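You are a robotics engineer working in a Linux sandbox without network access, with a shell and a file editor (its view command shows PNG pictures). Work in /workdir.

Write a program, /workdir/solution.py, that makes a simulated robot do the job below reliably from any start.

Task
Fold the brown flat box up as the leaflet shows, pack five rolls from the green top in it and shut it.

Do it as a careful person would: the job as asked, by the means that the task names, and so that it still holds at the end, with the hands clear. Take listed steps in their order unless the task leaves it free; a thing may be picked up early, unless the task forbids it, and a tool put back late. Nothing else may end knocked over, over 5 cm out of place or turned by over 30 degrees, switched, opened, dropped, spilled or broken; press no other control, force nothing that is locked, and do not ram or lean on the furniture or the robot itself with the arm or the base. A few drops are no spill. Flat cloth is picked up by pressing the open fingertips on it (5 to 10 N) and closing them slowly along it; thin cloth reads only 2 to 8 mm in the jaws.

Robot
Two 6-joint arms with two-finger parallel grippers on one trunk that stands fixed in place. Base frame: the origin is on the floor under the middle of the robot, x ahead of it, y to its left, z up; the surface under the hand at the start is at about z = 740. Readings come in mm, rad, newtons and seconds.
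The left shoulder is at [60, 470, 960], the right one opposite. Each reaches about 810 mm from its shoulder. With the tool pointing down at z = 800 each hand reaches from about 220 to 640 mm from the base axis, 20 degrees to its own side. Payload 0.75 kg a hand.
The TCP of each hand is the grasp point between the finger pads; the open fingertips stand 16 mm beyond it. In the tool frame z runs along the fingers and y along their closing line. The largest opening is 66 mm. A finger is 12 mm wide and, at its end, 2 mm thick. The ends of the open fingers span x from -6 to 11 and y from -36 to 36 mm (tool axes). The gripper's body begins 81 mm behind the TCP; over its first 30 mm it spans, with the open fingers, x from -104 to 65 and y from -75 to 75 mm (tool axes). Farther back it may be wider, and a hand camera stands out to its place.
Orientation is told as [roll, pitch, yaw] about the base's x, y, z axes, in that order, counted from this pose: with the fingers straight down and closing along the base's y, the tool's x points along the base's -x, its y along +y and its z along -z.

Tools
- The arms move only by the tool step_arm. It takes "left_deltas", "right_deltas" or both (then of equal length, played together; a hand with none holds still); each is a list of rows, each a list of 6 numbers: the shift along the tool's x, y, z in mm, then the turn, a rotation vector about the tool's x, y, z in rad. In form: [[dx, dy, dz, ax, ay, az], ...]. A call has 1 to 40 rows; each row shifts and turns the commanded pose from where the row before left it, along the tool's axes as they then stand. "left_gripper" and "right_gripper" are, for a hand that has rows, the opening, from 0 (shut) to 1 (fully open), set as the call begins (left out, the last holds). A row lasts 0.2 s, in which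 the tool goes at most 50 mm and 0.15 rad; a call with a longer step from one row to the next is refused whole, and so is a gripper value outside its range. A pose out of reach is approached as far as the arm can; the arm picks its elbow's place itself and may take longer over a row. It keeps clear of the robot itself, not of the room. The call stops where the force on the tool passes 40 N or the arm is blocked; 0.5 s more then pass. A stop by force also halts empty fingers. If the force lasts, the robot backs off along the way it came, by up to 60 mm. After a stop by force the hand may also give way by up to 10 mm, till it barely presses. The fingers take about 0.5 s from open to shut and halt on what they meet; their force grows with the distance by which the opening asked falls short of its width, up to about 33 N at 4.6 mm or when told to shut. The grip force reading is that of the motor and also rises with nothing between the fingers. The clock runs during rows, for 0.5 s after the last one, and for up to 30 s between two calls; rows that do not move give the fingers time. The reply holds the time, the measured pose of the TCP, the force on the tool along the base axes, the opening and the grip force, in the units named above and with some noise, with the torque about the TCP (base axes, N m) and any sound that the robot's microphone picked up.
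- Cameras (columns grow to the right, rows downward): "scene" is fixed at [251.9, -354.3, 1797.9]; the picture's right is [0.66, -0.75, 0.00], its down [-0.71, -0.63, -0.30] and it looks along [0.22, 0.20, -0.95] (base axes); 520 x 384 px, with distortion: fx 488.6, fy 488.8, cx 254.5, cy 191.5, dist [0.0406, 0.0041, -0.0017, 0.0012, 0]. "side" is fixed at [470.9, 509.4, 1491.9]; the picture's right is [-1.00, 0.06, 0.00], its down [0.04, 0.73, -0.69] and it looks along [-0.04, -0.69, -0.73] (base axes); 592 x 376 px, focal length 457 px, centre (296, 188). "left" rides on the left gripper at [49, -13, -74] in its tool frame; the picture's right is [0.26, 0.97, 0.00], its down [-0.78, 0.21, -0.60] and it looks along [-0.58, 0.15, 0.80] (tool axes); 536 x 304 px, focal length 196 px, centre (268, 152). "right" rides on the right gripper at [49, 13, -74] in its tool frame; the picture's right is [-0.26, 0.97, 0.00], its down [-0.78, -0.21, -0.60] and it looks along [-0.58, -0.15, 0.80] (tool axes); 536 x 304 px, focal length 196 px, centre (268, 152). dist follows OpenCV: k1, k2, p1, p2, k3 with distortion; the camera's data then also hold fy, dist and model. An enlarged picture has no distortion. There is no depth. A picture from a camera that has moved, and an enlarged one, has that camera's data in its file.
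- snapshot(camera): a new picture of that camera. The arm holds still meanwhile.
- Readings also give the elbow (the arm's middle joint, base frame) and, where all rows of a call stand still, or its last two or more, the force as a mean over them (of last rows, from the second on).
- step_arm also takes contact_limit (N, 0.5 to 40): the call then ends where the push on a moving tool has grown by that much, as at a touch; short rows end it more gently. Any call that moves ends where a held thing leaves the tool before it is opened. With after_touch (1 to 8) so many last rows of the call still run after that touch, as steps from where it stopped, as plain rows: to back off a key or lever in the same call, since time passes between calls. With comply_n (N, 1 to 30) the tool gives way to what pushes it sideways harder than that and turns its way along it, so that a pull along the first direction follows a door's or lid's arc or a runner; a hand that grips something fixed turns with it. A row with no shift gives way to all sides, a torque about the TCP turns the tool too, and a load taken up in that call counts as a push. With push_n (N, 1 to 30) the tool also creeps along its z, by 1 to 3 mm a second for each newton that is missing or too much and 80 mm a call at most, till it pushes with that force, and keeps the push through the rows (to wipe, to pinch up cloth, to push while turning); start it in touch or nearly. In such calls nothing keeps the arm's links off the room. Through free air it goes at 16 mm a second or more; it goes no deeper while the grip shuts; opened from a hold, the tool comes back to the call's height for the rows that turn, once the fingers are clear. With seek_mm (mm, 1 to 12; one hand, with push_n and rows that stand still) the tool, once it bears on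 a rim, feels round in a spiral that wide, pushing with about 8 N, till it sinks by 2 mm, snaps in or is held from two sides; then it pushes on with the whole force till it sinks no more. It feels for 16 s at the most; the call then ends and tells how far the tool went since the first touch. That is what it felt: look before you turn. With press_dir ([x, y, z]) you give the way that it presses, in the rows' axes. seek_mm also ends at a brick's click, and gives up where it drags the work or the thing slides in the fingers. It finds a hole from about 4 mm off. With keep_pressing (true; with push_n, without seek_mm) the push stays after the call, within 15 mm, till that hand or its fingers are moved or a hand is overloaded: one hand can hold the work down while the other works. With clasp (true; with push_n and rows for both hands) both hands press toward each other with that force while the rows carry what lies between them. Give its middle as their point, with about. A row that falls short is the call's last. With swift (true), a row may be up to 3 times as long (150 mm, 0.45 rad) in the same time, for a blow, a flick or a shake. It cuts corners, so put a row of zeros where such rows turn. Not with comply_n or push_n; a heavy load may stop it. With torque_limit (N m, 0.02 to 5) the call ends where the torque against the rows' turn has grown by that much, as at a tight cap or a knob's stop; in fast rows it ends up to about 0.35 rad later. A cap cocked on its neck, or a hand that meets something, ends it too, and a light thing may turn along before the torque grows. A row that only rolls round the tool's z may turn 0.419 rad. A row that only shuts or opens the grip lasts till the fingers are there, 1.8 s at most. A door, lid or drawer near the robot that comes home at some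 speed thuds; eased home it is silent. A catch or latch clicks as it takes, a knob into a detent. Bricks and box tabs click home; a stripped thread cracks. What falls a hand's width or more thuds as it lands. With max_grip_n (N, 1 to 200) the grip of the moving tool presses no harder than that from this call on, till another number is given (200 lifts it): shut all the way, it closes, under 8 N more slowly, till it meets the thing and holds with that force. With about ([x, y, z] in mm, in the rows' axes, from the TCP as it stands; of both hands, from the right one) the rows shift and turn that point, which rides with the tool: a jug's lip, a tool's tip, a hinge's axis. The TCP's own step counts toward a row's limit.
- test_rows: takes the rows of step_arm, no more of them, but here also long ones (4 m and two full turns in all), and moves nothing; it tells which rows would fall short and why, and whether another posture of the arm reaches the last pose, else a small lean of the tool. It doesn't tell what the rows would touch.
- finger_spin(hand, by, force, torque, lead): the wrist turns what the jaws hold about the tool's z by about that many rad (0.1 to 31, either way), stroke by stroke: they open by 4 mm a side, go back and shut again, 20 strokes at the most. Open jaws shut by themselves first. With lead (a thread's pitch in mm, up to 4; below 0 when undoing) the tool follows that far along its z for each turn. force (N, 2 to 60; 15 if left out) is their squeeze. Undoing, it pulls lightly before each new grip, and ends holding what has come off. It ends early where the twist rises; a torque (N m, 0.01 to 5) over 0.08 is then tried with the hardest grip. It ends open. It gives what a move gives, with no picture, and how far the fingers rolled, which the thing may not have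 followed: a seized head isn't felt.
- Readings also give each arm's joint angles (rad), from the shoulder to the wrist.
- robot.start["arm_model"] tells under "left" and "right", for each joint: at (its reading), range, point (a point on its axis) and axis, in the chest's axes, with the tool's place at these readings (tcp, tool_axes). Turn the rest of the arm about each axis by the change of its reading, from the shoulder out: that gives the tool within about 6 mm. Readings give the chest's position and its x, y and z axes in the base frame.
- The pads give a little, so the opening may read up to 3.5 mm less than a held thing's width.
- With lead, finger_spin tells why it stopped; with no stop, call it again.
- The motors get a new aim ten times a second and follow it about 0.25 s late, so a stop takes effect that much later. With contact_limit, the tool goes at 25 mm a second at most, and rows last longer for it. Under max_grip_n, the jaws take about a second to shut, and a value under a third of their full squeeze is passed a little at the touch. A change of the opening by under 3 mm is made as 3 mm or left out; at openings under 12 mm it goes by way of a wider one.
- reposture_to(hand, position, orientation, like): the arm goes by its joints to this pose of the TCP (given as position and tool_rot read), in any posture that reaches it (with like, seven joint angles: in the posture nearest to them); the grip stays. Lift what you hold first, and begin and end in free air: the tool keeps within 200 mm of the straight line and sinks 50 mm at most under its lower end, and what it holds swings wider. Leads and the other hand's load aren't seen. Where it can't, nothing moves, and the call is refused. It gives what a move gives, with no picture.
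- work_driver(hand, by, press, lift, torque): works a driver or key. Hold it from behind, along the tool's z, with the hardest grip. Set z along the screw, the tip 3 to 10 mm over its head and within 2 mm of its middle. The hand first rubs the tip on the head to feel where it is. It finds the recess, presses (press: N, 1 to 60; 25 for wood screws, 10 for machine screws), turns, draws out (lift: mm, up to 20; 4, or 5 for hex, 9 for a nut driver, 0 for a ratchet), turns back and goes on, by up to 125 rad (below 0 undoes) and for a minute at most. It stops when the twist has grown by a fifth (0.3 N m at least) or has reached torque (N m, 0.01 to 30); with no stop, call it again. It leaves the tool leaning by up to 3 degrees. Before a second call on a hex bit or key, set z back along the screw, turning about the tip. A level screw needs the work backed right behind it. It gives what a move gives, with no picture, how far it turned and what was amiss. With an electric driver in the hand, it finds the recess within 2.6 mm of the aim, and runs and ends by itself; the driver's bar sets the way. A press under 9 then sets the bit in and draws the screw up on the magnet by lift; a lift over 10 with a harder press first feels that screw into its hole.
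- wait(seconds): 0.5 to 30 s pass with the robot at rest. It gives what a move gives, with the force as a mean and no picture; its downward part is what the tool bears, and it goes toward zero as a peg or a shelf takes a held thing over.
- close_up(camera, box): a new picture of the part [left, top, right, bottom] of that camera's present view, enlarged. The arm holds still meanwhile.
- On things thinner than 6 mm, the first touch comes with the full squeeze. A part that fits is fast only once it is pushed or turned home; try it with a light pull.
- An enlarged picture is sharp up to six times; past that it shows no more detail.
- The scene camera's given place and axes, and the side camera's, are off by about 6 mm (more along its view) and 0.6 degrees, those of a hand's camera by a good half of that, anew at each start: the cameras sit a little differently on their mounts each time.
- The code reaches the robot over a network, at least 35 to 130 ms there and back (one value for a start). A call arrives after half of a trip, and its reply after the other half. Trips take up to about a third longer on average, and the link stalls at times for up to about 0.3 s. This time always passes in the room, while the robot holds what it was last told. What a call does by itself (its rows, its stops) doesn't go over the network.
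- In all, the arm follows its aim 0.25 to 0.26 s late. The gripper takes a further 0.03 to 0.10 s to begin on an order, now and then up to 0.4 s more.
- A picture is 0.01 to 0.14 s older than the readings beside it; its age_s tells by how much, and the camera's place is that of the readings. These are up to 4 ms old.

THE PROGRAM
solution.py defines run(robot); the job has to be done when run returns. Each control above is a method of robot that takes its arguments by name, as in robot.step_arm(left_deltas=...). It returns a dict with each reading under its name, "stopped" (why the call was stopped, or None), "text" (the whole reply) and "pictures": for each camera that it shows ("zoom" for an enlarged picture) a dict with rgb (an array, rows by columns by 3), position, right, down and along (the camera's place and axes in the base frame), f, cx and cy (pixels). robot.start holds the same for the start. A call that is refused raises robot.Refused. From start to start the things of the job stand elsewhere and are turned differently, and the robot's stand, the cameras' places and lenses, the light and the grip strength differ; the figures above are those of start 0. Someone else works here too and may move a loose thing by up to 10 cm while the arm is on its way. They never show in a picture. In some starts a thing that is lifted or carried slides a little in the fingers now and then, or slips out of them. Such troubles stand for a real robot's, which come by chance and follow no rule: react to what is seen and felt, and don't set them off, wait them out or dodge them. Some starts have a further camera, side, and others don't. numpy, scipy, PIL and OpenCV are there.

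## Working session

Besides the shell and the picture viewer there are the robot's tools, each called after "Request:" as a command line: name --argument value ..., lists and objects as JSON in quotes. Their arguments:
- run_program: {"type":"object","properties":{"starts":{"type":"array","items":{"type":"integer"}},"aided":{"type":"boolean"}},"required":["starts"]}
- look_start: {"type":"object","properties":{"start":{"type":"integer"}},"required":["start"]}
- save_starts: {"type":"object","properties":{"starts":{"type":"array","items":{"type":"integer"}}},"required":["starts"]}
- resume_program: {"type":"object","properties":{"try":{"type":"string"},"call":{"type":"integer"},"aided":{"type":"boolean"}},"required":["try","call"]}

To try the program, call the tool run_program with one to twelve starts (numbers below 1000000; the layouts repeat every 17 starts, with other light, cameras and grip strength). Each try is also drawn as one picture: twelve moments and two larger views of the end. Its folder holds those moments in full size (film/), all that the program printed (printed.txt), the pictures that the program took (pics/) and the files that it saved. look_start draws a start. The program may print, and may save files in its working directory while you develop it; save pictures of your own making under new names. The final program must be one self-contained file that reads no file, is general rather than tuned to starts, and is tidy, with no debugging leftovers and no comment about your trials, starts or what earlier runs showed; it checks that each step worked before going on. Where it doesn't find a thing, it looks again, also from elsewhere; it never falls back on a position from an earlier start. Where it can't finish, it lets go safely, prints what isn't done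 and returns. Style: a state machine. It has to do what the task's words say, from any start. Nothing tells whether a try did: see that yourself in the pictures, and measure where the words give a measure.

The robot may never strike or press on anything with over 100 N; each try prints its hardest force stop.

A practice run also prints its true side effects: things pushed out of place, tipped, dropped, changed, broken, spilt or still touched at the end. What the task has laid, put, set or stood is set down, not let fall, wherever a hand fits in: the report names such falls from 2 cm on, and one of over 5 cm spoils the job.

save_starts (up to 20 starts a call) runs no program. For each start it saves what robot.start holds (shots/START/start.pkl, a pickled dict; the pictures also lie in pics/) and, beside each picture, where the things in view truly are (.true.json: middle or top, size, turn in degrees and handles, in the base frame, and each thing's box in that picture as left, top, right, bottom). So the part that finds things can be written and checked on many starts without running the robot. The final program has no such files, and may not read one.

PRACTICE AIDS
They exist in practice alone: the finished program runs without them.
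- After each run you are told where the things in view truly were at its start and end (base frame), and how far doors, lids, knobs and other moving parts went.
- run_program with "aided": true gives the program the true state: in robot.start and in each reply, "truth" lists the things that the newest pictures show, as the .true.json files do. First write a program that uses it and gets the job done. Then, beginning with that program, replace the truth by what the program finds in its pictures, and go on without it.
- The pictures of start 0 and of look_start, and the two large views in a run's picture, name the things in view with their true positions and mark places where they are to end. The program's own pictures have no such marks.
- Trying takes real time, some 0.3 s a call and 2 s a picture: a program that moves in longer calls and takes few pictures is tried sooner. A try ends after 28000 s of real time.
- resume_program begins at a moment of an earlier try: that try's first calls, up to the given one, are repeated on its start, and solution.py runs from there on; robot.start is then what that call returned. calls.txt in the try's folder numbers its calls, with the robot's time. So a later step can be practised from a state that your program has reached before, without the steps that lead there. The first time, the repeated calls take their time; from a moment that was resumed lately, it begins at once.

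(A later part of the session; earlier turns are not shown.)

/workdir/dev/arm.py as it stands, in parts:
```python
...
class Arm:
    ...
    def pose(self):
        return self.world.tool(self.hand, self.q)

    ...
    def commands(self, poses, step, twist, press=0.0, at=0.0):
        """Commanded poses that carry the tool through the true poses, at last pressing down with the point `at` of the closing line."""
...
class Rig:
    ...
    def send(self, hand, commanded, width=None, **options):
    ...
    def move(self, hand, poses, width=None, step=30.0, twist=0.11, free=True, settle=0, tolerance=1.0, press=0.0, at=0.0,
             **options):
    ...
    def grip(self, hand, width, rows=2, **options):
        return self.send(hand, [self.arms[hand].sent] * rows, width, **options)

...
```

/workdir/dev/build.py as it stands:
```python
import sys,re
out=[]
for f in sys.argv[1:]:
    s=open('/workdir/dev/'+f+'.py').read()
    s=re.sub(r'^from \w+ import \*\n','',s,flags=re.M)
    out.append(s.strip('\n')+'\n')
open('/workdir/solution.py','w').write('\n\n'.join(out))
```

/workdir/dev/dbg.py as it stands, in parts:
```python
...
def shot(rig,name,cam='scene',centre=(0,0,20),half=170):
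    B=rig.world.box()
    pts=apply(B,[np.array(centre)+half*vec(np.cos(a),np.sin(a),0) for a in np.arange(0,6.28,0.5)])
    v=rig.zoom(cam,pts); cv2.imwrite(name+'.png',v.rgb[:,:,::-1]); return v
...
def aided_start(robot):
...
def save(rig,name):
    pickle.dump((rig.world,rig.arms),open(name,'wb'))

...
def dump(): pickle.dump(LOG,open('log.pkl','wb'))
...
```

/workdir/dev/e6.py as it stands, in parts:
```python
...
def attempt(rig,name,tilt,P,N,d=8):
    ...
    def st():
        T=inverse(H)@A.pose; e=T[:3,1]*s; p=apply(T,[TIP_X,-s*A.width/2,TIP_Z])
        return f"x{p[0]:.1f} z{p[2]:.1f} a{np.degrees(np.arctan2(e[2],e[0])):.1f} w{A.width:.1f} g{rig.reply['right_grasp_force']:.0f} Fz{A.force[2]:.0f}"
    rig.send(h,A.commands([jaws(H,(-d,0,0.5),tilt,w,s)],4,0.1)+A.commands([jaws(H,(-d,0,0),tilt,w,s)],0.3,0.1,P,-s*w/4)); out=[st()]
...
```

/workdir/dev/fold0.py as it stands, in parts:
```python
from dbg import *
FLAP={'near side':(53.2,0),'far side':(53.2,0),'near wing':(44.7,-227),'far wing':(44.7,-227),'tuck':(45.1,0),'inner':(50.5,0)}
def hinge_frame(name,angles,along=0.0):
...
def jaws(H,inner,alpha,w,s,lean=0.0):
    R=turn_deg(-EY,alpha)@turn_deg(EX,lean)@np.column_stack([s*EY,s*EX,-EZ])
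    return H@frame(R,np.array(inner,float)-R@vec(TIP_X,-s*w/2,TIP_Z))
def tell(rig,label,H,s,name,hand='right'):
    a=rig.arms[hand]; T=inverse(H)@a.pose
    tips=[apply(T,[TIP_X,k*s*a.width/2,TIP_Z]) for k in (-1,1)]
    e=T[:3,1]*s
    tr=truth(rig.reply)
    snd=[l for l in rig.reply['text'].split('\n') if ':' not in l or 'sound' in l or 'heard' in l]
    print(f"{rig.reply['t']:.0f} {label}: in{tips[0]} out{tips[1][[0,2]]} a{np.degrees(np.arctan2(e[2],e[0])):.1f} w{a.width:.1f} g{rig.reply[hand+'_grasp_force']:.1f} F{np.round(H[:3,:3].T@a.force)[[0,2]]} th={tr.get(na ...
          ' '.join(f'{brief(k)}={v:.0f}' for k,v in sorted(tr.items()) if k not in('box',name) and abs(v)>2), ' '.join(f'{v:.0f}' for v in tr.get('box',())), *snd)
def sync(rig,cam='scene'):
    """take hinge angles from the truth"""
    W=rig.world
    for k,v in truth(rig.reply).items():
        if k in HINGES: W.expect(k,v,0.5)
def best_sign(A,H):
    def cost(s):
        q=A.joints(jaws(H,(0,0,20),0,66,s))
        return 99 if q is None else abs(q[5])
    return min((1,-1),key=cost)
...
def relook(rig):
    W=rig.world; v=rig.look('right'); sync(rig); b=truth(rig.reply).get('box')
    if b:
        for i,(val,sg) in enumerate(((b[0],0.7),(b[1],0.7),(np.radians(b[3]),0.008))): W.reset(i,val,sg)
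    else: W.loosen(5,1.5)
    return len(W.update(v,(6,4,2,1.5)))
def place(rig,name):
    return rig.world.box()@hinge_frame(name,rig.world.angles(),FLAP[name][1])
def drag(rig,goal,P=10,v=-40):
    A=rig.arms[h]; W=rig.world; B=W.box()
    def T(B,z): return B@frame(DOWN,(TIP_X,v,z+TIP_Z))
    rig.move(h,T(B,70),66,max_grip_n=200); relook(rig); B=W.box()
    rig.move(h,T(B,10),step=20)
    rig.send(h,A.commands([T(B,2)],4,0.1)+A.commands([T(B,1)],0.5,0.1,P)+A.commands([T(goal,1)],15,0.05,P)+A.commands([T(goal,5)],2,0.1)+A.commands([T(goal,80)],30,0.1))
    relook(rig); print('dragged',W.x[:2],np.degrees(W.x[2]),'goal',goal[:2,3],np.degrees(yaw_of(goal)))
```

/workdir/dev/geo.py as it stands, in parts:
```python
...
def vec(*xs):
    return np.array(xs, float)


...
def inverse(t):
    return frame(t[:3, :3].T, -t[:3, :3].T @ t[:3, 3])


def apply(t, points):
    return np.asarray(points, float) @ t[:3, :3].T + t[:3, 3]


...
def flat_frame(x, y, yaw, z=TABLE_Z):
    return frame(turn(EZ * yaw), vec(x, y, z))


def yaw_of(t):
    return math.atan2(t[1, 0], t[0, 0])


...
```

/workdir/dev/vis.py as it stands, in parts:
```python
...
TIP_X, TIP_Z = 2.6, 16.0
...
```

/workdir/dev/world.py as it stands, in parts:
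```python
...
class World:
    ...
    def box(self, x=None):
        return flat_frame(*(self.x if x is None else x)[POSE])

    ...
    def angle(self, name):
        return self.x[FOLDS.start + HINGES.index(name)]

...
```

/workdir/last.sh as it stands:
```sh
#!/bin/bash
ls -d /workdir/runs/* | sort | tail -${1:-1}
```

Request:
run_program --starts '[2]' --aided true

```text
start 2: the program ran to its end; ended at 604 s after 393 calls; force stops 0; side effects: none; picture: runs/013_start2/film.png
truly, at the start (base frame, mm): brown flat box middle [435.0, -249.0, 741.0], turned 179.0 degrees; roll middle [347.0, 76.0, 750.0], turned -33.0 degrees; brown flat box inside top [435.0, -250.0, 743.0], turned 179.0 degrees; roll middle [310.0, -24.0, 750.0], turned -65.0 degrees; roll middle [440.0, -20.0, 750.0], turned 10.0 degrees; roll middle [447.0, 82.0, 750.0], turned 29.0 degrees; roll middle [556.0, 22.0, 750.0], turned 82.0 degrees; brown flat box right side middle [302.0, -246.0, 741.0], turned to 0.0 degrees (shut 90.0, open 0.0); brown flat box front wall middle [437.0, -140.0, 741.0], turned to -0.0 degrees (shut 90.0, open 0.0); brown flat box back wall middle [433.0, -357.0, 741.0], turned to -0.0 degrees (shut 90.0, open 0.0); brown flat box right front ear middle [304.0, -139.0, 741.0], turned to -0.0 degrees (shut 90.0, open 0.0); brown flat box wall top middle [438.0, -111.0, 741.0], turned to -0.0 degrees (shut 90.0, open 0.0); brown flat box right back ear middle [300.0, -354.0, 741.0], turned to 0.0 degrees (shut 90.0, open 0.0); brown flat box inner wall middle [438.0, -81.0, 741.0], turned to -0.0 degrees (shut 90.0, open 0.0); brown flat box left side middle [568.0, -251.0, 741.0], turned to 0.0 degrees (shut 90.0, open 0.0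); brown flat box left front ear middle [570.0, -144.0, 741.0], turned to -0.0 degrees (shut 90.0, open 0.0)
truly, at the end (base frame, mm): brown flat box middle [369.0, -370.0, 742.0], turned -178.0 degrees; roll middle [347.0, 76.0, 750.0], turned -33.0 degrees; brown flat box inside top [369.0, -371.0, 743.0], turned -178.0 degrees; roll middle [310.0, -24.0, 750.0], turned -65.0 degrees; roll middle [440.0, -20.0, 750.0], turned 10.0 degrees; roll middle [447.0, 82.0, 750.0], turned 29.0 degrees; roll middle [556.0, 22.0, 750.0], turned 82.0 degrees; brown flat box left lid wing middle [500.0, -579.0, 742.0], turned to 0.4 degrees (shut 90.0, open 0.0); brown flat box left back ear middle [506.0, -472.0, 742.0], turned to 0.1 degrees (shut 90.0, open 0.0); brown flat box lid middle [377.0, -581.0, 741.0], turned to 0.0 degrees (shut 90.0, open 0.0); brown flat box lid flap middle [381.0, -679.0, 742.0], turned to 0.7 degrees (shut 90.0, open 0.0); brown flat box back wall middle [373.0, -478.0, 742.0], turned to -0.0 degrees (shut 90.0, open 0.0); brown flat box left side middle [502.0, -365.0, 742.0], turned to 0.5 degrees (shut 90.0, open 0.0); brown flat box right lid wing middle [255.0, -589.0, 742.0], turned to 0.2 degrees (shut 90.0, open 0.0); brown flat box right back ear middle [240.0, -482.0, 742.0], turned to 0.2 degrees (shut 90.0, open 0.0); hinge pin middle [389.0, 522.0, 759.0], turned -90.0 degrees
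truly, parts that move: brown flat box right side turns from 90 (shut) to 0 (open) degrees: 0 at the start, -0.1 to 8.5 on the way, 0.2 at the end; brown flat box front wall turns from 90 (shut) to 0 (open) degrees: -0 at the start, -0.1 to 0.4 on the way, 0 at the end; brown flat box back wall turns from 90 (shut) to 0 (open) degrees: -0 at the start, -0.1 to 0.1 on the way, -0 at the end; brown flat box right front ear turns from 90 (shut) to 0 (open) degrees: -0 at the start, -0 to 0.2 on the way, 0.2 at the end; brown flat box wall top turns from 90 (shut) to 0 (open) degrees: -0 at the start, -0 to 4.8 on the way, 0.8 at the end; brown flat box right back ear turns from 90 (shut) to 0 (open) degrees: 0 at the start, 0 to 0.2 on the way, 0.2 at the end; brown flat box inner wall turns from 90 (shut) to 0 (open) degrees: -0 at the start, -0 to 4.4 on the way, 1.1 at the end; brown flat box left side turns from 90 (shut) to 0 (open) degrees: 0 at the start, 0 to 8.5 on the way, 0.5 at the end
a4.0 w54.0 g6 Fz10
tuck  t-2.7 P14 N8 -> 8.4 x-8.3 z-0.8 a-2.7 w56.6 g0 Fz18 | x-6.8 z-1.1 a-2.5 w54.3 g9 Fz21 | x-7.7 z-0.1 a3.5 w54.3 g7 Fz9
tuck  t-2.2 P14 N6 -> 7.9 x-9.1 z-0.1 a-2.4 w56.2 g0 Fz18 | x-8.4 z-0.2 a-2.5 w55.1 g5 Fz18 | x-8.8 z0.1 a3.5 w54.7 g4 Fz11
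tuck  t-1.7 P14 N6 -> 7.2 x-8.2 z-0.4 a-1.7 w56.6 g1 Fz16 | x-7.7 z-0.7 a-1.8 w54.0 g7 Fz18 | x-8.3 z-0.3 a3.6 w54.0 g6 Fz10
dragged [ 426.1 -352.1] -3.313711511337617 goal [ 425. -370.] 0.0
inner t-2.7 P10 N4 -> 2.9 x-10.5 z0.0 a-2.7 w61.6 g0 Fz14 | x-6.9 z-0.3 a-2.4 w57.4 g5 Fz14 | x-9.2 z0.3 a3.3 w57.0 g4 Fz2
inner t-2.7 P10 N6 -> 3.9 x-5.7 z-0.1 a-2.3 w61.9 g1 Fz13 | x-4.4 z-0.3 a-2.3 w56.6 g8 Fz14 | x-8.8 z0.2 a2.9 w56.2 g5 Fz3
inner t-2.7 P10 N8 -> 4.3 x-8.9 z-0.7 a-2.8 w61.9 g2 Fz19 | x-8.7 z-0.3 a-2.9 w60.0 g9 Fz16 | x-9.0 z0.0 a3.1 w59.7 g8 Fz6
inner t-2.7 P14 N4 -> 4.0 x-7.5 z-0.2 a-2.6 w61.9 g1 Fz19 | x-6.6 z-0.5 a-2.6 w58.5 g4 Fz20 | x-9.9 z0.4 a3.1 w58.5 g3 Fz7
inner t-2.7 P14 N6 -> 4.4 x-4.8 z-0.5 a-2.2 w61.9 g2 Fz18 | x-3.9 z-0.6 a-2.5 w55.9 g7 Fz19 | x-9.6 z0.1 a3.1 w55.5 g6 Fz7
inner t-2.7 P14 N8 -> 4.2 x-6.8 z-0.1 a-2.5 w62.7 g2 Fz18 | x-5.9 z-0.2 a-2.6 w57.8 g8 Fz19 | x-9.2 z0.2 a3.5 w57.8 g7 Fz8
inner t-2.2 P14 N6 -> 3.7 x-5.6 z-0.6 a-1.9 w61.9 g0 Fz16 | x-4.9 z-0.7 a-1.8 w56.6 g7 Fz18 | x-9.1 z-0.1 a3.3 w56.2 g6 Fz8
inner t-1.7 P14 N6 -> 4.1 x-9.8 z-0.3 a-2.5 w61.9 g1 Fz15 | x-9.5 z-0.4 a-2.5 w60.4 g8 Fz17 | x-11.6 z0.0 a3.0 w60.4 g8 Fz6
dragged [ 420.1 -380.6] 2.793591676382394 goal [ 425. -370.] 0.0
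FW    t-2.7 P10 N4 -> 7.6 x-5.8 z-0.7 a-2.5 w56.6 g0 Fz12 | x-3.6 z-0.7 a-2.8 w50.2 g4 Fz15 | x-8.4 z-0.3 a3.9 w49.8 g3 Fz5
FW    t-2.7 P10 N6 -> 7.7 x-6.2 z-0.7 a-2.4 w56.2 g1 Fz15 | x-4.3 z-1.0 a-2.6 w49.8 g6 Fz17 | x-8.3 z0.1 a3.6 w49.0 g4 Fz4
FW    t-2.7 P10 N8 -> 7.7 x-5.1 z-0.7 a-2.2 w56.2 g1 Fz16 | x-3.0 z-0.8 a-2.5 w49.4 g6 Fz16 | x-9.0 z-0.0 a4.1 w47.5 g6 Fz4
FW    t-2.7 P14 N4 -> 7.5 x-5.4 z-0.8 a-2.2 w56.2 g0 Fz14 | x-3.8 z-0.9 a-2.5 w49.0 g5 Fz20 | x-8.6 z-0.3 a3.8 w48.6 g4 Fz8
FW    t-2.7 P14 N6 -> 8.3 x-4.2 z-0.7 a-1.8 w56.6 g0 Fz17 | x-2.9 z-0.9 a-2.5 w48.3 g5 Fz21 | x-8.3 z-0.1 a4.1 w47.9 g7 Fz7
FW    t-2.7 P14 N8 -> 8.5 x-6.4 z-0.5 a-2.5 w57.0 g1 Fz18 | x-3.7 z-0.8 a-2.5 w50.5 g6 Fz22 | x-7.9 z0.0 a3.9 w49.8 g8 Fz7
FW    t-2.2 P14 N6 -> 7.8 x-10.1 z-0.7 a-2.4 w56.2 g0 Fz18 | x-9.9 z-0.9 a-2.6 w54.0 g7 Fz20 | x-9.7 z-0.1 a3.7 w53.6 g6 Fz8
FW    t-1.7 P14 N6 -> 7.4 x-8.1 z-0.7 a-1.7 w56.2 g1 Fz18 | x-6.7 z-0.9 a-1.7 w52.4 g4 Fz20 | x-5.8 z-0.1 a4.4 w49.4 g7 Fz8
```

```bash
cd /workdir; sed -n 6,24p $(./last.sh)/printed.txt | cut -c1-150
```

```text
dragged [ 429.7 -332.7] -0.3891727673106917 goal [ 425. -370.] 0.0
FS    t-2.7 P10 N4 -> 5.8 x-6.8 z-1.9 a-2.6 w65.4 g0 Fz12 | x-2.1 z-2.3 a-2.6 w56.6 g3 Fz14 | x-6.7 z-1.5 a4.0 w53.2 g2 Fz2
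FS    t-2.7 P10 N6 -> 6.3 x-4.7 z-2.0 a-2.3 w64.2 g0 Fz12 | x-1.4 z-2.2 a-2.5 w55.9 g7 Fz16 | x-6.3 z-1.0 a3.9 w51.7 g2 Fz1
FS    t-2.7 P10 N8 -> 5.5 x-9.3 z-1.6 a-2.6 w64.2 g0 Fz17 | x-6.6 z-1.8 a-2.3 w59.7 g7 Fz14 | x-5.3 z-0.6 a4.0 w52.8 g2 Fz-2
FS    t-2.7 P14 N4 -> 8.2 x-9.8 z-0.9 a-2.9 w64.2 g0 Fz19 | x-5.2 z-1.6 a-2.5 w58.1 g3 Fz18 | x-6.7 z-0.7 a4.4 w57.8 g2 Fz7
FS    t-2.7 P14 N6 -> 7.9 x-4.9 z-1.6 a-2.1 w64.6 g1 Fz18 | x-2.3 z-1.6 a-2.3 w56.6 g6 Fz18 | x-7.2 z-0.6 a4.5 w55.5 g6 Fz6
FS    t-2.7 P14 N8 -> 8.5 x-8.4 z-1.2 a-2.6 w63.5 g0 Fz22 | x-5.4 z-1.5 a-2.3 w59.3 g7 Fz20 | x-7.4 z-0.5 a4.4 w58.9 g10 Fz6
FS    t-2.2 P14 N6 -> 7.8 x-7.4 z-1.3 a-2.0 w64.6 g0 Fz18 | x-5.8 z-1.3 a-2.3 w59.3 g7 Fz19 | x-7.0 z-0.6 a4.1 w58.9 g5 Fz6
FS    t-1.7 P14 N6 -> 6.9 x-7.2 z-0.9 a-1.7 w64.2 g0 Fz16 | x-6.4 z-1.3 a-2.0 w59.7 g8 Fz20 | x-7.2 z-0.3 a4.0 w59.3 g7 Fz5
dragged [ 419.3 -362.5] -0.11087909765140139 goal [ 425. -370.] 0.0
NS    t-2.7 P10 N4 -> 8.5 x-7.9 z0.3 a-2.7 w65.7 g0 Fz18 | x-6.0 z0.3 a-2.7 w60.4 g5 Fz18 | x-6.0 z0.3 a4.4 w60.4 g3 Fz18
NS    t-2.7 P10 N6 -> 8.3 x-5.4 z0.2 a-2.7 w64.2 g0 Fz21 | x-3.5 z0.2 a-2.8 w58.5 g6 Fz20 | x-4.2 z0.2 a4.6 w58.1 g4 Fz20
NS    t-2.7 P10 N8 -> 7.0 x-6.7 z0.5 a-2.7 w64.6 g0 Fz19 | x-5.2 z0.1 a-2.6 w63.1 g5 Fz21 | x-4.2 z0.2 a4.4 w58.9 g9 Fz17
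NS    t-2.7 P14 N4 -> 1.3 x-9.2 z0.6 a-2.7 w64.6 g0 Fz17 | x-8.0 z0.5 a-2.6 w62.3 g2 Fz14 | x-3.7 z0.5 a4.1 w50.9 g2 Fz12
NS    t-2.7 P14 N6 -> 7.3 x-8.4 z0.5 a-2.8 w63.8 g0 Fz19 | x-7.0 z0.2 a-2.7 w61.9 g4 Fz25 | x-6.0 z0.3 a4.1 w59.7 g8 Fz19
NS    t-2.7 P14 N8 -> 8.4 x-9.2 z0.6 a-2.8 w63.8 g0 Fz19 | x-7.5 z0.3 a-2.7 w61.2 g7 Fz25 | x-7.5 z0.4 a4.1 w60.8 g6 Fz18
NS    t-2.2 P14 N6 -> 7.8 x-7.5 z0.1 a-2.1 w65.4 g1 Fz22 | x-5.2 z0.3 a-2.4 w60.0 g7 Fz16 | x-5.6 z0.6 a4.3 w60.0 g6 Fz18
NS    t-1.7 P14 N6 -> 7.5 x-6.6 z0.0 a-1.5 w65.0 g2 Fz19 | x-4.9 z0.3 a-1.7 w59.7 g8 Fz16 | x-5.0 z0.5 a4.6 w59.3 g6 Fz19
dragged [ 419.2 -364.5] 0.5670500941818831 goal [ 425. -370.] 0.0
```

```bash
cd /workdir/dev; cat > fold1.py <<'EOF'
from fold0 import *
def sin(a): return math.sin(math.radians(a))
def cos(a): return math.cos(math.radians(a))
ZP=-0.5
def goto_station(rig,goal,tol=12):
    W=rig.world
    for k in range(4):
        if np.linalg.norm(W.box()[:2,3]-goal[:2,3])<tol and abs(yaw_of(W.box())-yaw_of(goal))<0.06: return
        drag(rig,goal)
def land(rig,name,d,w,P,tilt,top,at):
    A=rig.arms[h]; H=place(rig,name); s=best_sign(A,H)
    if np.linalg.norm(A.pose[:2,3]-H[:2,3])>80: rig.move(h,jaws(H,(-d,0,100),tilt,w,s),w,max_grip_n=200)
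    rig.move(h,jaws(H,(-d,0,top),tilt,w,s),w,max_grip_n=200)
    relook(rig); H=place(rig,name)
    rig.move(h,jaws(H,(-d,0,top),tilt,w,s),settle=1)
    rig.move(h,jaws(H,(-d,0,6),tilt,w,s),step=15,settle=2,tolerance=0.8)
    rig.send(h,A.commands([jaws(H,(-d,0,ZP+0.5),tilt,w,s)],4,0.1)+A.commands([jaws(H,(-d,0,ZP),tilt,w,s)],0.3,0.1,P,-s*w*at)); tell(rig,'down',H,s,name)
    return H,s
def span(L,d,th,a):
    over=L*sin(th-a)-d*sin(a)-1.35*cos(a)
    return (L*cos(th)+d)*cos(a)+(L*sin(th)-1.35)*sin(a)+1.35*sin(th-a)-0.087*over, over
def leave(rig,H,s,name,d,a):
    A=rig.arms[h]; w=A.width
    rig.move(h,jaws(H,(-d,0,5),a,w,s),step=3,free=False,max_grip_n=200)
    rig.move(h,[jaws(H,(-d-10,0,35),a,66,s),jaws(H,(-d-10,0,75),a/3,66,s)],66); tell(rig,'up',H,s,name); sync(rig)
def stage(rig,name,P=14,end=180):
    W=rig.world; A=rig.arms[h]; L=FLAP[name][0]; th=max(W.angle(name),0)
    top=max(L*sin(th)+14,30)
    if th<28:
        d=9 if th<12 else min(63-L*cos(th),14)
        w=min(span(L,d,th,0)[0]+3,66)
        print('LEVER',name,th,d)
        H,s=land(rig,name,d,w,P,-2.4 if th<3 else -1,top,0.25 if th<3 else 0.5)
        rig.grip(h,w-14,rows=1,max_grip_n=7); tell(rig,'grip',H,s,name)
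        a=0
        if rig.reply['right_grasp_force']>2:
            for a in (4,14,25,36,47):
                w0=A.width
                rig.move(h,jaws(H,(-d-0.04*a,0,ZP),a,w0,s),w0-10,twist=0.05,step=5,press=P,at=-s*w0/2); tell(rig,f't{a}',H,s,name)
                if A.width<w0-7: break
        leave(rig,H,s,name,d+0.04*a,a)
        return
    d=min(63-span(L,0,th,0)[0],L-10)
    print('SQUEEZE',name,th,d)
    w=min(span(L,d,th,0)[0]+5,66)
    H,s=land(rig,name,d,w,P,2,top,0.5)
    over=span(L,d,th,0)[1]
    last=130 if d<L-22 else 120
    for a in (10,20,30,39,47,47):
        t=a+min(math.degrees(math.asin(min((over+d*sin(a)+1.35*cos(a))/L,1))),last-47)
        if a==47 and t<last-1 and prev==47: t=last
        elif a==47 and prev==47: break
        prev=a
        w=span(L,d,t,a)[0]+1.5
        rig.move(h,jaws(H,(-d,0,ZP),a,w-1.5,s),w,twist=0.06,step=5,press=P,at=-s*w/2); tell(rig,f'a{a} t{t:.0f} w{w:.0f}',H,s,name)
    if d<L-22:
        leave(rig,H,s,name,d,47); return
    w=A.width; r=L-span(L,d,last,47)[1]*0.85
    tip=apply(inverse(H)@A.pose,[TIP_X,s*w/2,TIP_Z]); r=np.hypot(tip[0],tip[2]); t0=math.degrees(math.atan2(tip[2],tip[0]))
    def over_pose(t):
        p=vec(r*cos(t)-0.06*(t-t0),0,r*sin(t)+(ZP+1.35)*min(1,(t-t0)/30))
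        a=min(47,math.degrees(math.asin(np.clip((p[2]-2.5)/w,-1,1))))
        return jaws(H,p-w*vec(cos(a),0,sin(a)),a,w,s)
    for t,F in ((135,8),(150,10),(165,12),(end,14)):
        rig.move(h,[over_pose(t-7),over_pose(t)],step=5,twist=0.06,press=F,at=s*w/2); tell(rig,f'flat{t}',H,s,name)
    rig.move(h,[over_pose(t) for t in (160,140,120)],step=8,free=False); tell(rig,'back',H,s,name)
    rig.move(h,[jaws(H,(-d,0,40),30,66,s),jaws(H,(-d,0,80),10,66,s)],66); tell(rig,'up',H,s,name); sync(rig)
def fold(rig,name,target=85):
    for k in range(7):
        if rig.world.angle(name)>target: break
        stage(rig,name)
EOF
cat > e7.py <<'EOF'
from fold1 import *
def run(robot):
  try:
    rig=aided_start(robot); W=rig.world
    for name in ('far side','near side'):
        goto_station(rig,flat_frame(425,-370,0))
        fold(rig,name)
        shot(rig,name.replace(' ','_'))
  finally:
    dump(); save(rig,'state.pkl'); print(' '*2600)
EOF
python3 build.py geo vis rob0 world arm dbg fold0 fold1 e7
```

```text
(no output)
```

Request:
run_program --starts '[2]' --aided true

```text
start 2: the program crashed; ended at 217 s after 156 calls; force stops 0; side effects: band box right side is still touched; picture: runs/014_start2/film.png
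truly, at the start (base frame, mm): brown flat box middle [435.0, -249.0, 741.0], turned 179.0 degrees; roll middle [347.0, 76.0, 750.0], turned -33.0 degrees; brown flat box inside top [435.0, -250.0, 743.0], turned 179.0 degrees; roll middle [310.0, -24.0, 750.0], turned -65.0 degrees; roll middle [440.0, -20.0, 750.0], turned 10.0 degrees; roll middle [447.0, 82.0, 750.0], turned 29.0 degrees; roll middle [556.0, 22.0, 750.0], turned 82.0 degrees; brown flat box right side middle [302.0, -246.0, 741.0], turned to 0.0 degrees (shut 90.0, open 0.0); brown flat box front wall middle [437.0, -140.0, 741.0], turned to -0.0 degrees (shut 90.0, open 0.0); brown flat box back wall middle [433.0, -357.0, 741.0], turned to -0.0 degrees (shut 90.0, open 0.0); brown flat box right front ear middle [304.0, -139.0, 741.0], turned to -0.0 degrees (shut 90.0, open 0.0); brown flat box wall top middle [438.0, -111.0, 741.0], turned to -0.0 degrees (shut 90.0, open 0.0); brown flat box right back ear middle [300.0, -354.0, 741.0], turned to 0.0 degrees (shut 90.0, open 0.0); brown flat box inner wall middle [438.0, -81.0, 741.0], turned to -0.0 degrees (shut 90.0, open 0.0); brown flat box left side middle [568.0, -251.0, 741.0], turned to 0.0 degrees (shut 90.0, open 0.0); brown flat box left front ear middle [570.0, -144.0, 741.0], turned to -0.0 degrees (shut 90.0, open 0.0)
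truly, at the end (base frame, mm): brown flat box middle [391.0, -368.0, 741.0], turned 177.0 degrees; roll middle [347.0, 76.0, 750.0], turned -33.0 degrees; brown flat box inside top [391.0, -369.0, 743.0], turned 177.0 degrees; roll middle [310.0, -24.0, 750.0], turned -65.0 degrees; roll middle [440.0, -20.0, 750.0], turned 10.0 degrees; roll middle [447.0, 82.0, 750.0], turned 29.0 degrees; roll middle [556.0, 22.0, 750.0], turned 82.0 degrees; brown flat box right side middle [261.0, -361.0, 754.0], turned to 27.5 degrees (shut 90.0, open 0.0); brown flat box right back ear middle [256.0, -469.0, 754.0], turned to 0.2 degrees (shut 90.0, open 0.0); brown flat box right front ear middle [267.0, -254.0, 754.0], turned to 1.1 degrees (shut 90.0, open 0.0); brown flat box back wall middle [386.0, -476.0, 741.0], turned to 0.0 degrees (shut 90.0, open 0.0); brown flat box front wall middle [396.0, -260.0, 742.0], turned to 0.0 degrees (shut 90.0, open 0.0); brown flat box wall top middle [398.0, -230.0, 742.0], turned to 0.1 degrees (shut 90.0, open 0.0); brown flat box right lid wing middle [258.0, -576.0, 742.0], turned to 1.4 degrees (shut 90.0, open 0.0); brown flat box inner wall middle [399.0, -200.0, 742.0], turned to 0.1 degrees (shut 90.0, open 0.0); brown flat box lid middle [381.0, -579.0, 741.0], turned to -0.0 degrees (shut 90.0, open 0.0)
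truly, parts that move: brown flat box right side turns from 90 (shut) to 0 (open) degrees: 0 at the start, 0 to 65.5 on the way, 27.5 at the end; brown flat box front wall turns from 90 (shut) to 0 (open) degrees: -0 at the start, -0.3 to 0.5 on the way, 0 at the end; brown flat box back wall turns from 90 (shut) to 0 (open) degrees: -0 at the start, -2.4 to 0.7 on the way, 0 at the end; brown flat box right front ear turns from 90 (shut) to 0 (open) degrees: -0 at the start, -0 to 1.2 on the way, 1.1 at the end; brown flat box wall top turns from 90 (shut) to 0 (open) degrees: -0 at the start, -0.1 to 0.1 on the way, 0.1 at the end; brown flat box right back ear turns from 90 (shut) to 0 (open) degrees: 0 at the start, 0 to 0.2 on the way, 0.2 at the end; brown flat box inner wall turns from 90 (shut) to 0 (open) degrees: -0 at the start, -0.1 to 0.1 on the way, 0.1 at the end; brown flat box left side turns from 90 (shut) to 0 (open) degrees: 0 at the start, 0 to 8 on the way, -0 at the end
1 F[-4. 27.] th=29.2  408 -362 742 0 0
201 a10 t43 w62: in[-17.1   1.    0.1] out[43.1 11. ] a10.2 w61.2 g0.1 F[10. 21.] th=29.2  407 -362 742 0 0
202 a20 t57 w59: in[-17.6   1.6  -0.3] out[38.5 20.1] a20.0 w59.7 g0.0 F[16. 26.] th=29.2  407 -362 742 0 0
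203 a30 t70 w56: in[-16.6   1.8  -0.3] out[28.9 25.7] a29.7 w52.4 g0.1 F[16. 26.] th=29.2  406 -362 742 0 0
205 a39 t83 w52: in[-17.2   2.1  -0.6] out[22.9 31.4] a38.6 w51.3 g0.3 F[21. 32.] th=29.2  407 -362 741 0 0
206 a47 t93 w48: in[-17.9   2.4  -1.5] out[12.9 30.6] a46.2 w44.5 g0.0 F[20. 28.] th=29.2  408 -361 741 0 0
207 a47 t130 w17: in[-17.3   3.6  -1.7] out[-8.5  7.7] a46.5 w12.9 g0.0 F[22. 31.] th=29.2  407 -361 742 1 0
210 up: in[-27.3  -0.4  74.2] out[35.8 92.2] a16.0 w65.7 g0.5 F[-9. -4.] th=29.1 back=-2 400 -362 871 -1 33
SQUEEZE near side 29.1 17.992269645693618
Traceback (most recent call last):
  File "solution.py", line 862, in run
    fold(rig,name)
    ~~~~^^^^^^^^^^
  File "solution.py", line 854, in fold
    stage(rig,name)
    ~~~~~^^^^^^^^^^
  File "solution.py", line 829, in stage
    H,s=land(rig,name,d,w,P,2,top,0.5)
        ~~~~^^^^^^^^^^^^^^^^^^^^^^^^^^
  File "solution.py", line 800, in land
    rig.send(h,A.commands([jaws(H,(-d,0,ZP+0.5),tilt,w,s)],4,0.1)+A.commands([jaws(H,(-d,0,ZP),tilt,w,s)],0.3,0.1,P,-s*w*at)); tell(rig,'down',H,s,name)
    ~~~~~~~~^^^^^^^^^^^^^^^^^^^^^^^^^^^^^^^^^^^^^^^^^^^^^^^^^^^^^^^^^^^^^^^^^^^^^^^^^^^^^^^^^^^^^^^^^^^^^^^^^^^^^^^^^^^^^^^^^
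  File "solution.py", line 732, in send_logged
    r=_send(self,hand,commanded,width,**o); a=self.arms[hand]
  File "solution.py", line 640, in send
    raise RuntimeError(short[0])
RuntimeError: right hand out of reach, approached as far as the arm can: row 3 (row 3: the arm would meet the robot's body; short by 5.0 mm and 0.017 rad)

During handling of the above exception, another exception occurred:

Traceback (most recent call last):
  File "solution.py", line 865, in run
    dump(); save(rig,'state.pkl'); print(' '*2600)
            ~~~~^^^^^^^^^^^^^^^^^
  File "solution.py", line 727, in save
    pickle.dump((rig.world,rig.arms),open(name,'wb'))
    ~~~~~~~~~~~^^^^^^^^^^^^^^^^^^^^^^^^^^^^^^^^^^^^^^
_pickle.PicklingError: Can't pickle <class '<run_path>.World'>: import of module '<run_path>' failed
```

```bash
cd /workdir; grep -v '^   ' $(./last.sh)/printed.txt | tail -n +6 | cut -c1-150
```

```text
dragged [ 430.8 -335.6] -1.9217385608157378 goal [ 425. -370.] 0.0
dragged [ 428.6 -360.4] -1.407803035222554 goal [ 425. -370.] 0.0
LEVER far side 0 9
37 down: in[-8.  -0.  -2.7] out[58.  -5.2] a-2.1 w66.1 g0.1 F[10. 20.] th=0.1  429 -360 741 -1 0
43 grip: in[-6.  -0.1 -2.6] out[53.2 -5. ] a-2.3 w59.3 g4.8 F[ 1. 22.] th=0.1  430 -360 741 -1 0
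44 t4: in[-9.1  0.2 -1.8] out[48.6  2.4] a4.2 w57.8 g5.3 F[17.  6.] th=7.2  426 -360 741 -1 0
46 t14: in[-11.3   0.6  -1.3] out[36.4  9.7] a13.0 w49.0 g0.1 F[5. 7.] th=0.1  423 -360 741 -2 0
49 up: in[-20.9   1.5  73.5] out[45.  78.9] a4.7 w66.1 g0.1 F[-14.   1.] th=0.1  422 -360 741 -1 0
LEVER far side 0.1 9
56 down: in[-10.    1.1  -2.1] out[55.7 -4.8] a-2.3 w65.7 g0.1 F[ 3. 18.] th=0.1  423 -360 741 -1 0
61 grip: in[-8.3  1.1 -2.2] out[53.6 -4.7] a-2.3 w61.9 g6.0 F[-4. 19.] th=0.1  424 -360 741 -1 0
62 t4: in[-9.1  0.9 -1.2] out[52.4  3.3] a4.2 w61.6 g4.8 F[16.  5.] th=7.8  423 -360 741 -2 0
64 t14: in[-9.6  1.5 -0.6] out[42.2 11.6] a13.2 w53.2 g0.1 F[14.  6.] th=0.0  421 -360 741 -2 0
67 up: in[-19.2   1.   75.5] out[46.3 81. ] a4.8 w65.7 g0.1 F[-14.   0.] th=0.0  419 -360 741 -2 0
LEVER far side 0.0 9
74 down: in[-8.6 -1.  -2. ] out[56.8 -4.7] a-2.4 w65.4 g0.0 F[ 3. 16.] th=0.0  419 -360 741 -2 0
79 grip: in[-6.3 -1.1 -2.3] out[54.1 -4.7] a-2.3 w60.4 g6.0 F[ 4. 19.] th=0.1  421 -360 741 -2 0
80 t4: in[-8.5 -0.6 -1.2] out[51.1  2.9] a3.9 w59.7 g4.3 F[17.  5.] th=7.3  419 -359 741 -2 0
82 t14: in[-10.5   0.4  -0.6] out[37.2 10.5] a13.2 w49.0 g0.1 F[7. 7.] th=0.0  415 -358 741 -2 0
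85 up: in[-18.9   0.9  77.3] out[46.9 82.9] a4.9 w66.1 g0.1 F[-13.   1.] th=0.0  414 -358 742 -2 0
LEVER far side 0.0 9
92 down: in[-6.8  1.4 -2. ] out[59.3 -4.4] a-2.0 w66.1 g0.1 F[-4. 16.] th=0.0  414 -358 741 -2 0
97 grip: in[-4.7  1.4 -1.7] out[54.2 -4.1] a-2.3 w58.9 g4.1 F[-5. 18.] th=0.1  417 -358 741 -2 0
99 t4: in[-8.1  1.4 -1.1] out[49.1  3.1] a4.2 w57.4 g5.5 F[16.  6.] th=7.2  412 -358 741 -2 0
101 t14: in[-11.3   1.3  -0.5] out[36.4 10.8] a13.2 w49.0 g0.0 F[9. 8.] th=0.0  408 -357 741 -2 0
104 up: in[-19.4  -0.4  75.8] out[46.4 81.8] a5.2 w66.1 g0.1 F[-13.   0.] th=0.0  406 -357 742 -2 0
LEVER far side 0.0 9
110 down: in[-6.5  0.1 -1.5] out[59.6 -3.5] a-1.8 w66.1 g0.0 F[-2. 14.] th=0.0  406 -357 741 -2 0
116 grip: in[-3.7  0.4 -1.8] out[54.3 -4. ] a-2.2 w58.1 g6.8 F[-4. 20.] th=0.1  409 -357 741 -2 0
118 t4: in[-8.2  0.7 -1.1] out[49.   3.5] a4.6 w57.4 g6.4 F[16.  7.] th=7.4  403 -357 741 -2 0
120 t14: in[-10.6   1.4  -0.5] out[35.6 10.4] a13.2 w47.5 g0.1 F[9. 8.] th=0.1  400 -356 741 -2 0
122 up: in[-18.3   0.3  76.4] out[47.1 82.1] a5.0 w65.7 g0.0 F[-12.   1.] th=0.1  399 -356 742 -2 0
LEVER far side 0.1 9
129 down: in[-10.1   0.1  -1.9] out[55.5 -4.4] a-2.1 w65.7 g0.1 F[ 2. 20.] th=0.1  399 -356 741 -2 0
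134 grip: in[-8.9 -0.1 -1.8] out[53.3 -4.3] a-2.3 w62.3 g7.6 F[-1. 20.] th=0.1  400 -356 741 -2 0
135 t4: in[-8.8  0.3 -0.8] out[52.9  3.9] a4.4 w61.9 g7.1 F[16.  7.] th=8.0  400 -356 741 -2 0
137 t14: in[-11.5   0.9  -0.3] out[38.5 11.5] a13.3 w51.3 g0.1 F[ 9. 11.] th=0.1  397 -356 741 -2 0
140 up: in[-18.7   0.4  77.3] out[46.5 83.1] a5.1 w65.4 g0.0 F[-12.   1.] th=0.1  396 -356 742 -2 0
LEVER far side 0.1 9
146 down: in[-9.8  1.  -1.7] out[55.5 -4.2] a-2.1 w65.4 g0.0 F[ 2. 22.] th=0.1  396 -356 741 -2 0
152 grip: in[-8.7  1.  -1.7] out[53.1 -4.1] a-2.3 w61.9 g7.2 F[ 2. 22.] th=0.1  397 -356 741 -2 0
153 t4: in[-8.7  1.3 -0.8] out[52.7  3.9] a4.4 w61.6 g6.1 F[16.  6.] th=8.0  397 -356 741 -2 0
155 t14: in[-11.7   1.2  -0.3] out[40.4 12.2] a13.5 w53.6 g0.0 F[10.  9.] th=0.1  394 -356 741 -3 0
158 up: in[-18.4   1.7  76.1] out[47.1 81.8] a5.0 w65.7 g0.0 F[-12.  -0.] th=0.1  393 -356 741 -2 0
dragged [ 420.2 -365.4] -1.8432895609965854 goal [ 425. -370.] 0.0
LEVER near side 0.2 9
176 down: in[-7.8  0.2 -0.2] out[57.8 -2.9] a-2.3 w65.7 g0.2 F[-5. 27.] th=0.2  420 -365 741 -2 0
182 grip: in[-6.6  0.1  0.1] out[53.8 -2.7] a-2.6 w60.4 g5.6 F[-4. 23.] th=0.1  418 -365 741 -2 0
183 t4: in[-6.5  0.5 -0.1] out[53.3  4.4] a4.3 w60.0 g4.6 F[11. 22.] th=8.1  418 -365 741 -2 0
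185 t14: in[-6.5  0.8 -0.2] out[50.9 14.6] a14.4 w59.3 g6.6 F[15. 23.] th=19.8  418 -365 741 -2 0
187 t25: in[-7.1  1.5 -0.2] out[45.9 24.5] a25.1 w58.5 g5.1 F[17. 26.] th=32.1  419 -365 741 -2 0
188 t36: in[-8.7  1.7 -0.4] out[37.7 32.7] a35.5 w57.0 g4.8 F[20. 29.] th=44.1  421 -364 741 -1 0
190 t47: in[-11.2   1.9  -1.2] out[27.7 39. ] a45.9 w55.9 g6.4 F[20. 31.] th=55.1  423 -363 741 0 0
193 up: in[-21.   -1.4  73.5] out[42.5 91.8] a16.1 w66.1 g0.0 F[-10.  -4.] th=28.9 back=-2 414 -362 872 -1 37
SQUEEZE near side 28.9 17.892230128862245
200 down: in[-17.6   0.8  -0.2] out[48.1  2.1] a2.0 w65.7 g0.1 F[-4. 27.] th=29.2  408 -362 742 0 0
201 a10 t43 w62: in[-17.1   1.    0.1] out[43.1 11. ] a10.2 w61.2 g0.1 F[10. 21.] th=29.2  407 -362 742 0 0
202 a20 t57 w59: in[-17.6   1.6  -0.3] out[38.5 20.1] a20.0 w59.7 g0.0 F[16. 26.] th=29.2  407 -362 742 0 0
203 a30 t70 w56: in[-16.6   1.8  -0.3] out[28.9 25.7] a29.7 w52.4 g0.1 F[16. 26.] th=29.2  406 -362 742 0 0
205 a39 t83 w52: in[-17.2   2.1  -0.6] out[22.9 31.4] a38.6 w51.3 g0.3 F[21. 32.] th=29.2  407 -362 741 0 0
206 a47 t93 w48: in[-17.9   2.4  -1.5] out[12.9 30.6] a46.2 w44.5 g0.0 F[20. 28.] th=29.2  408 -361 741 0 0
207 a47 t130 w17: in[-17.3   3.6  -1.7] out[-8.5  7.7] a46.5 w12.9 g0.0 F[22. 31.] th=29.2  407 -361 742 1 0
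210 up: in[-27.3  -0.4  74.2] out[35.8 92.2] a16.0 w65.7 g0.5 F[-9. -4.] th=29.1 back=-2 400 -362 871 -1 33
SQUEEZE near side 29.1 17.992269645693618
Traceback (most recent call last):
  File "solution.py", line 862, in run
  File "solution.py", line 854, in fold
  File "solution.py", line 829, in stage
  File "solution.py", line 800, in land
  File "solution.py", line 732, in send_logged
  File "solution.py", line 640, in send
RuntimeError: right hand out of reach, approached as far as the arm can: row 3 (row 3: the arm would meet the robot's body; short by 5.0 mm and 0.017 

During handling of the above exception, another exception occurred:

Traceback (most recent call last):
  File "solution.py", line 865, in run
  File "solution.py", line 727, in save
_pickle.PicklingError: Can't pickle <class '<run_path>.World'>: import of module '<run_path>' failed
```

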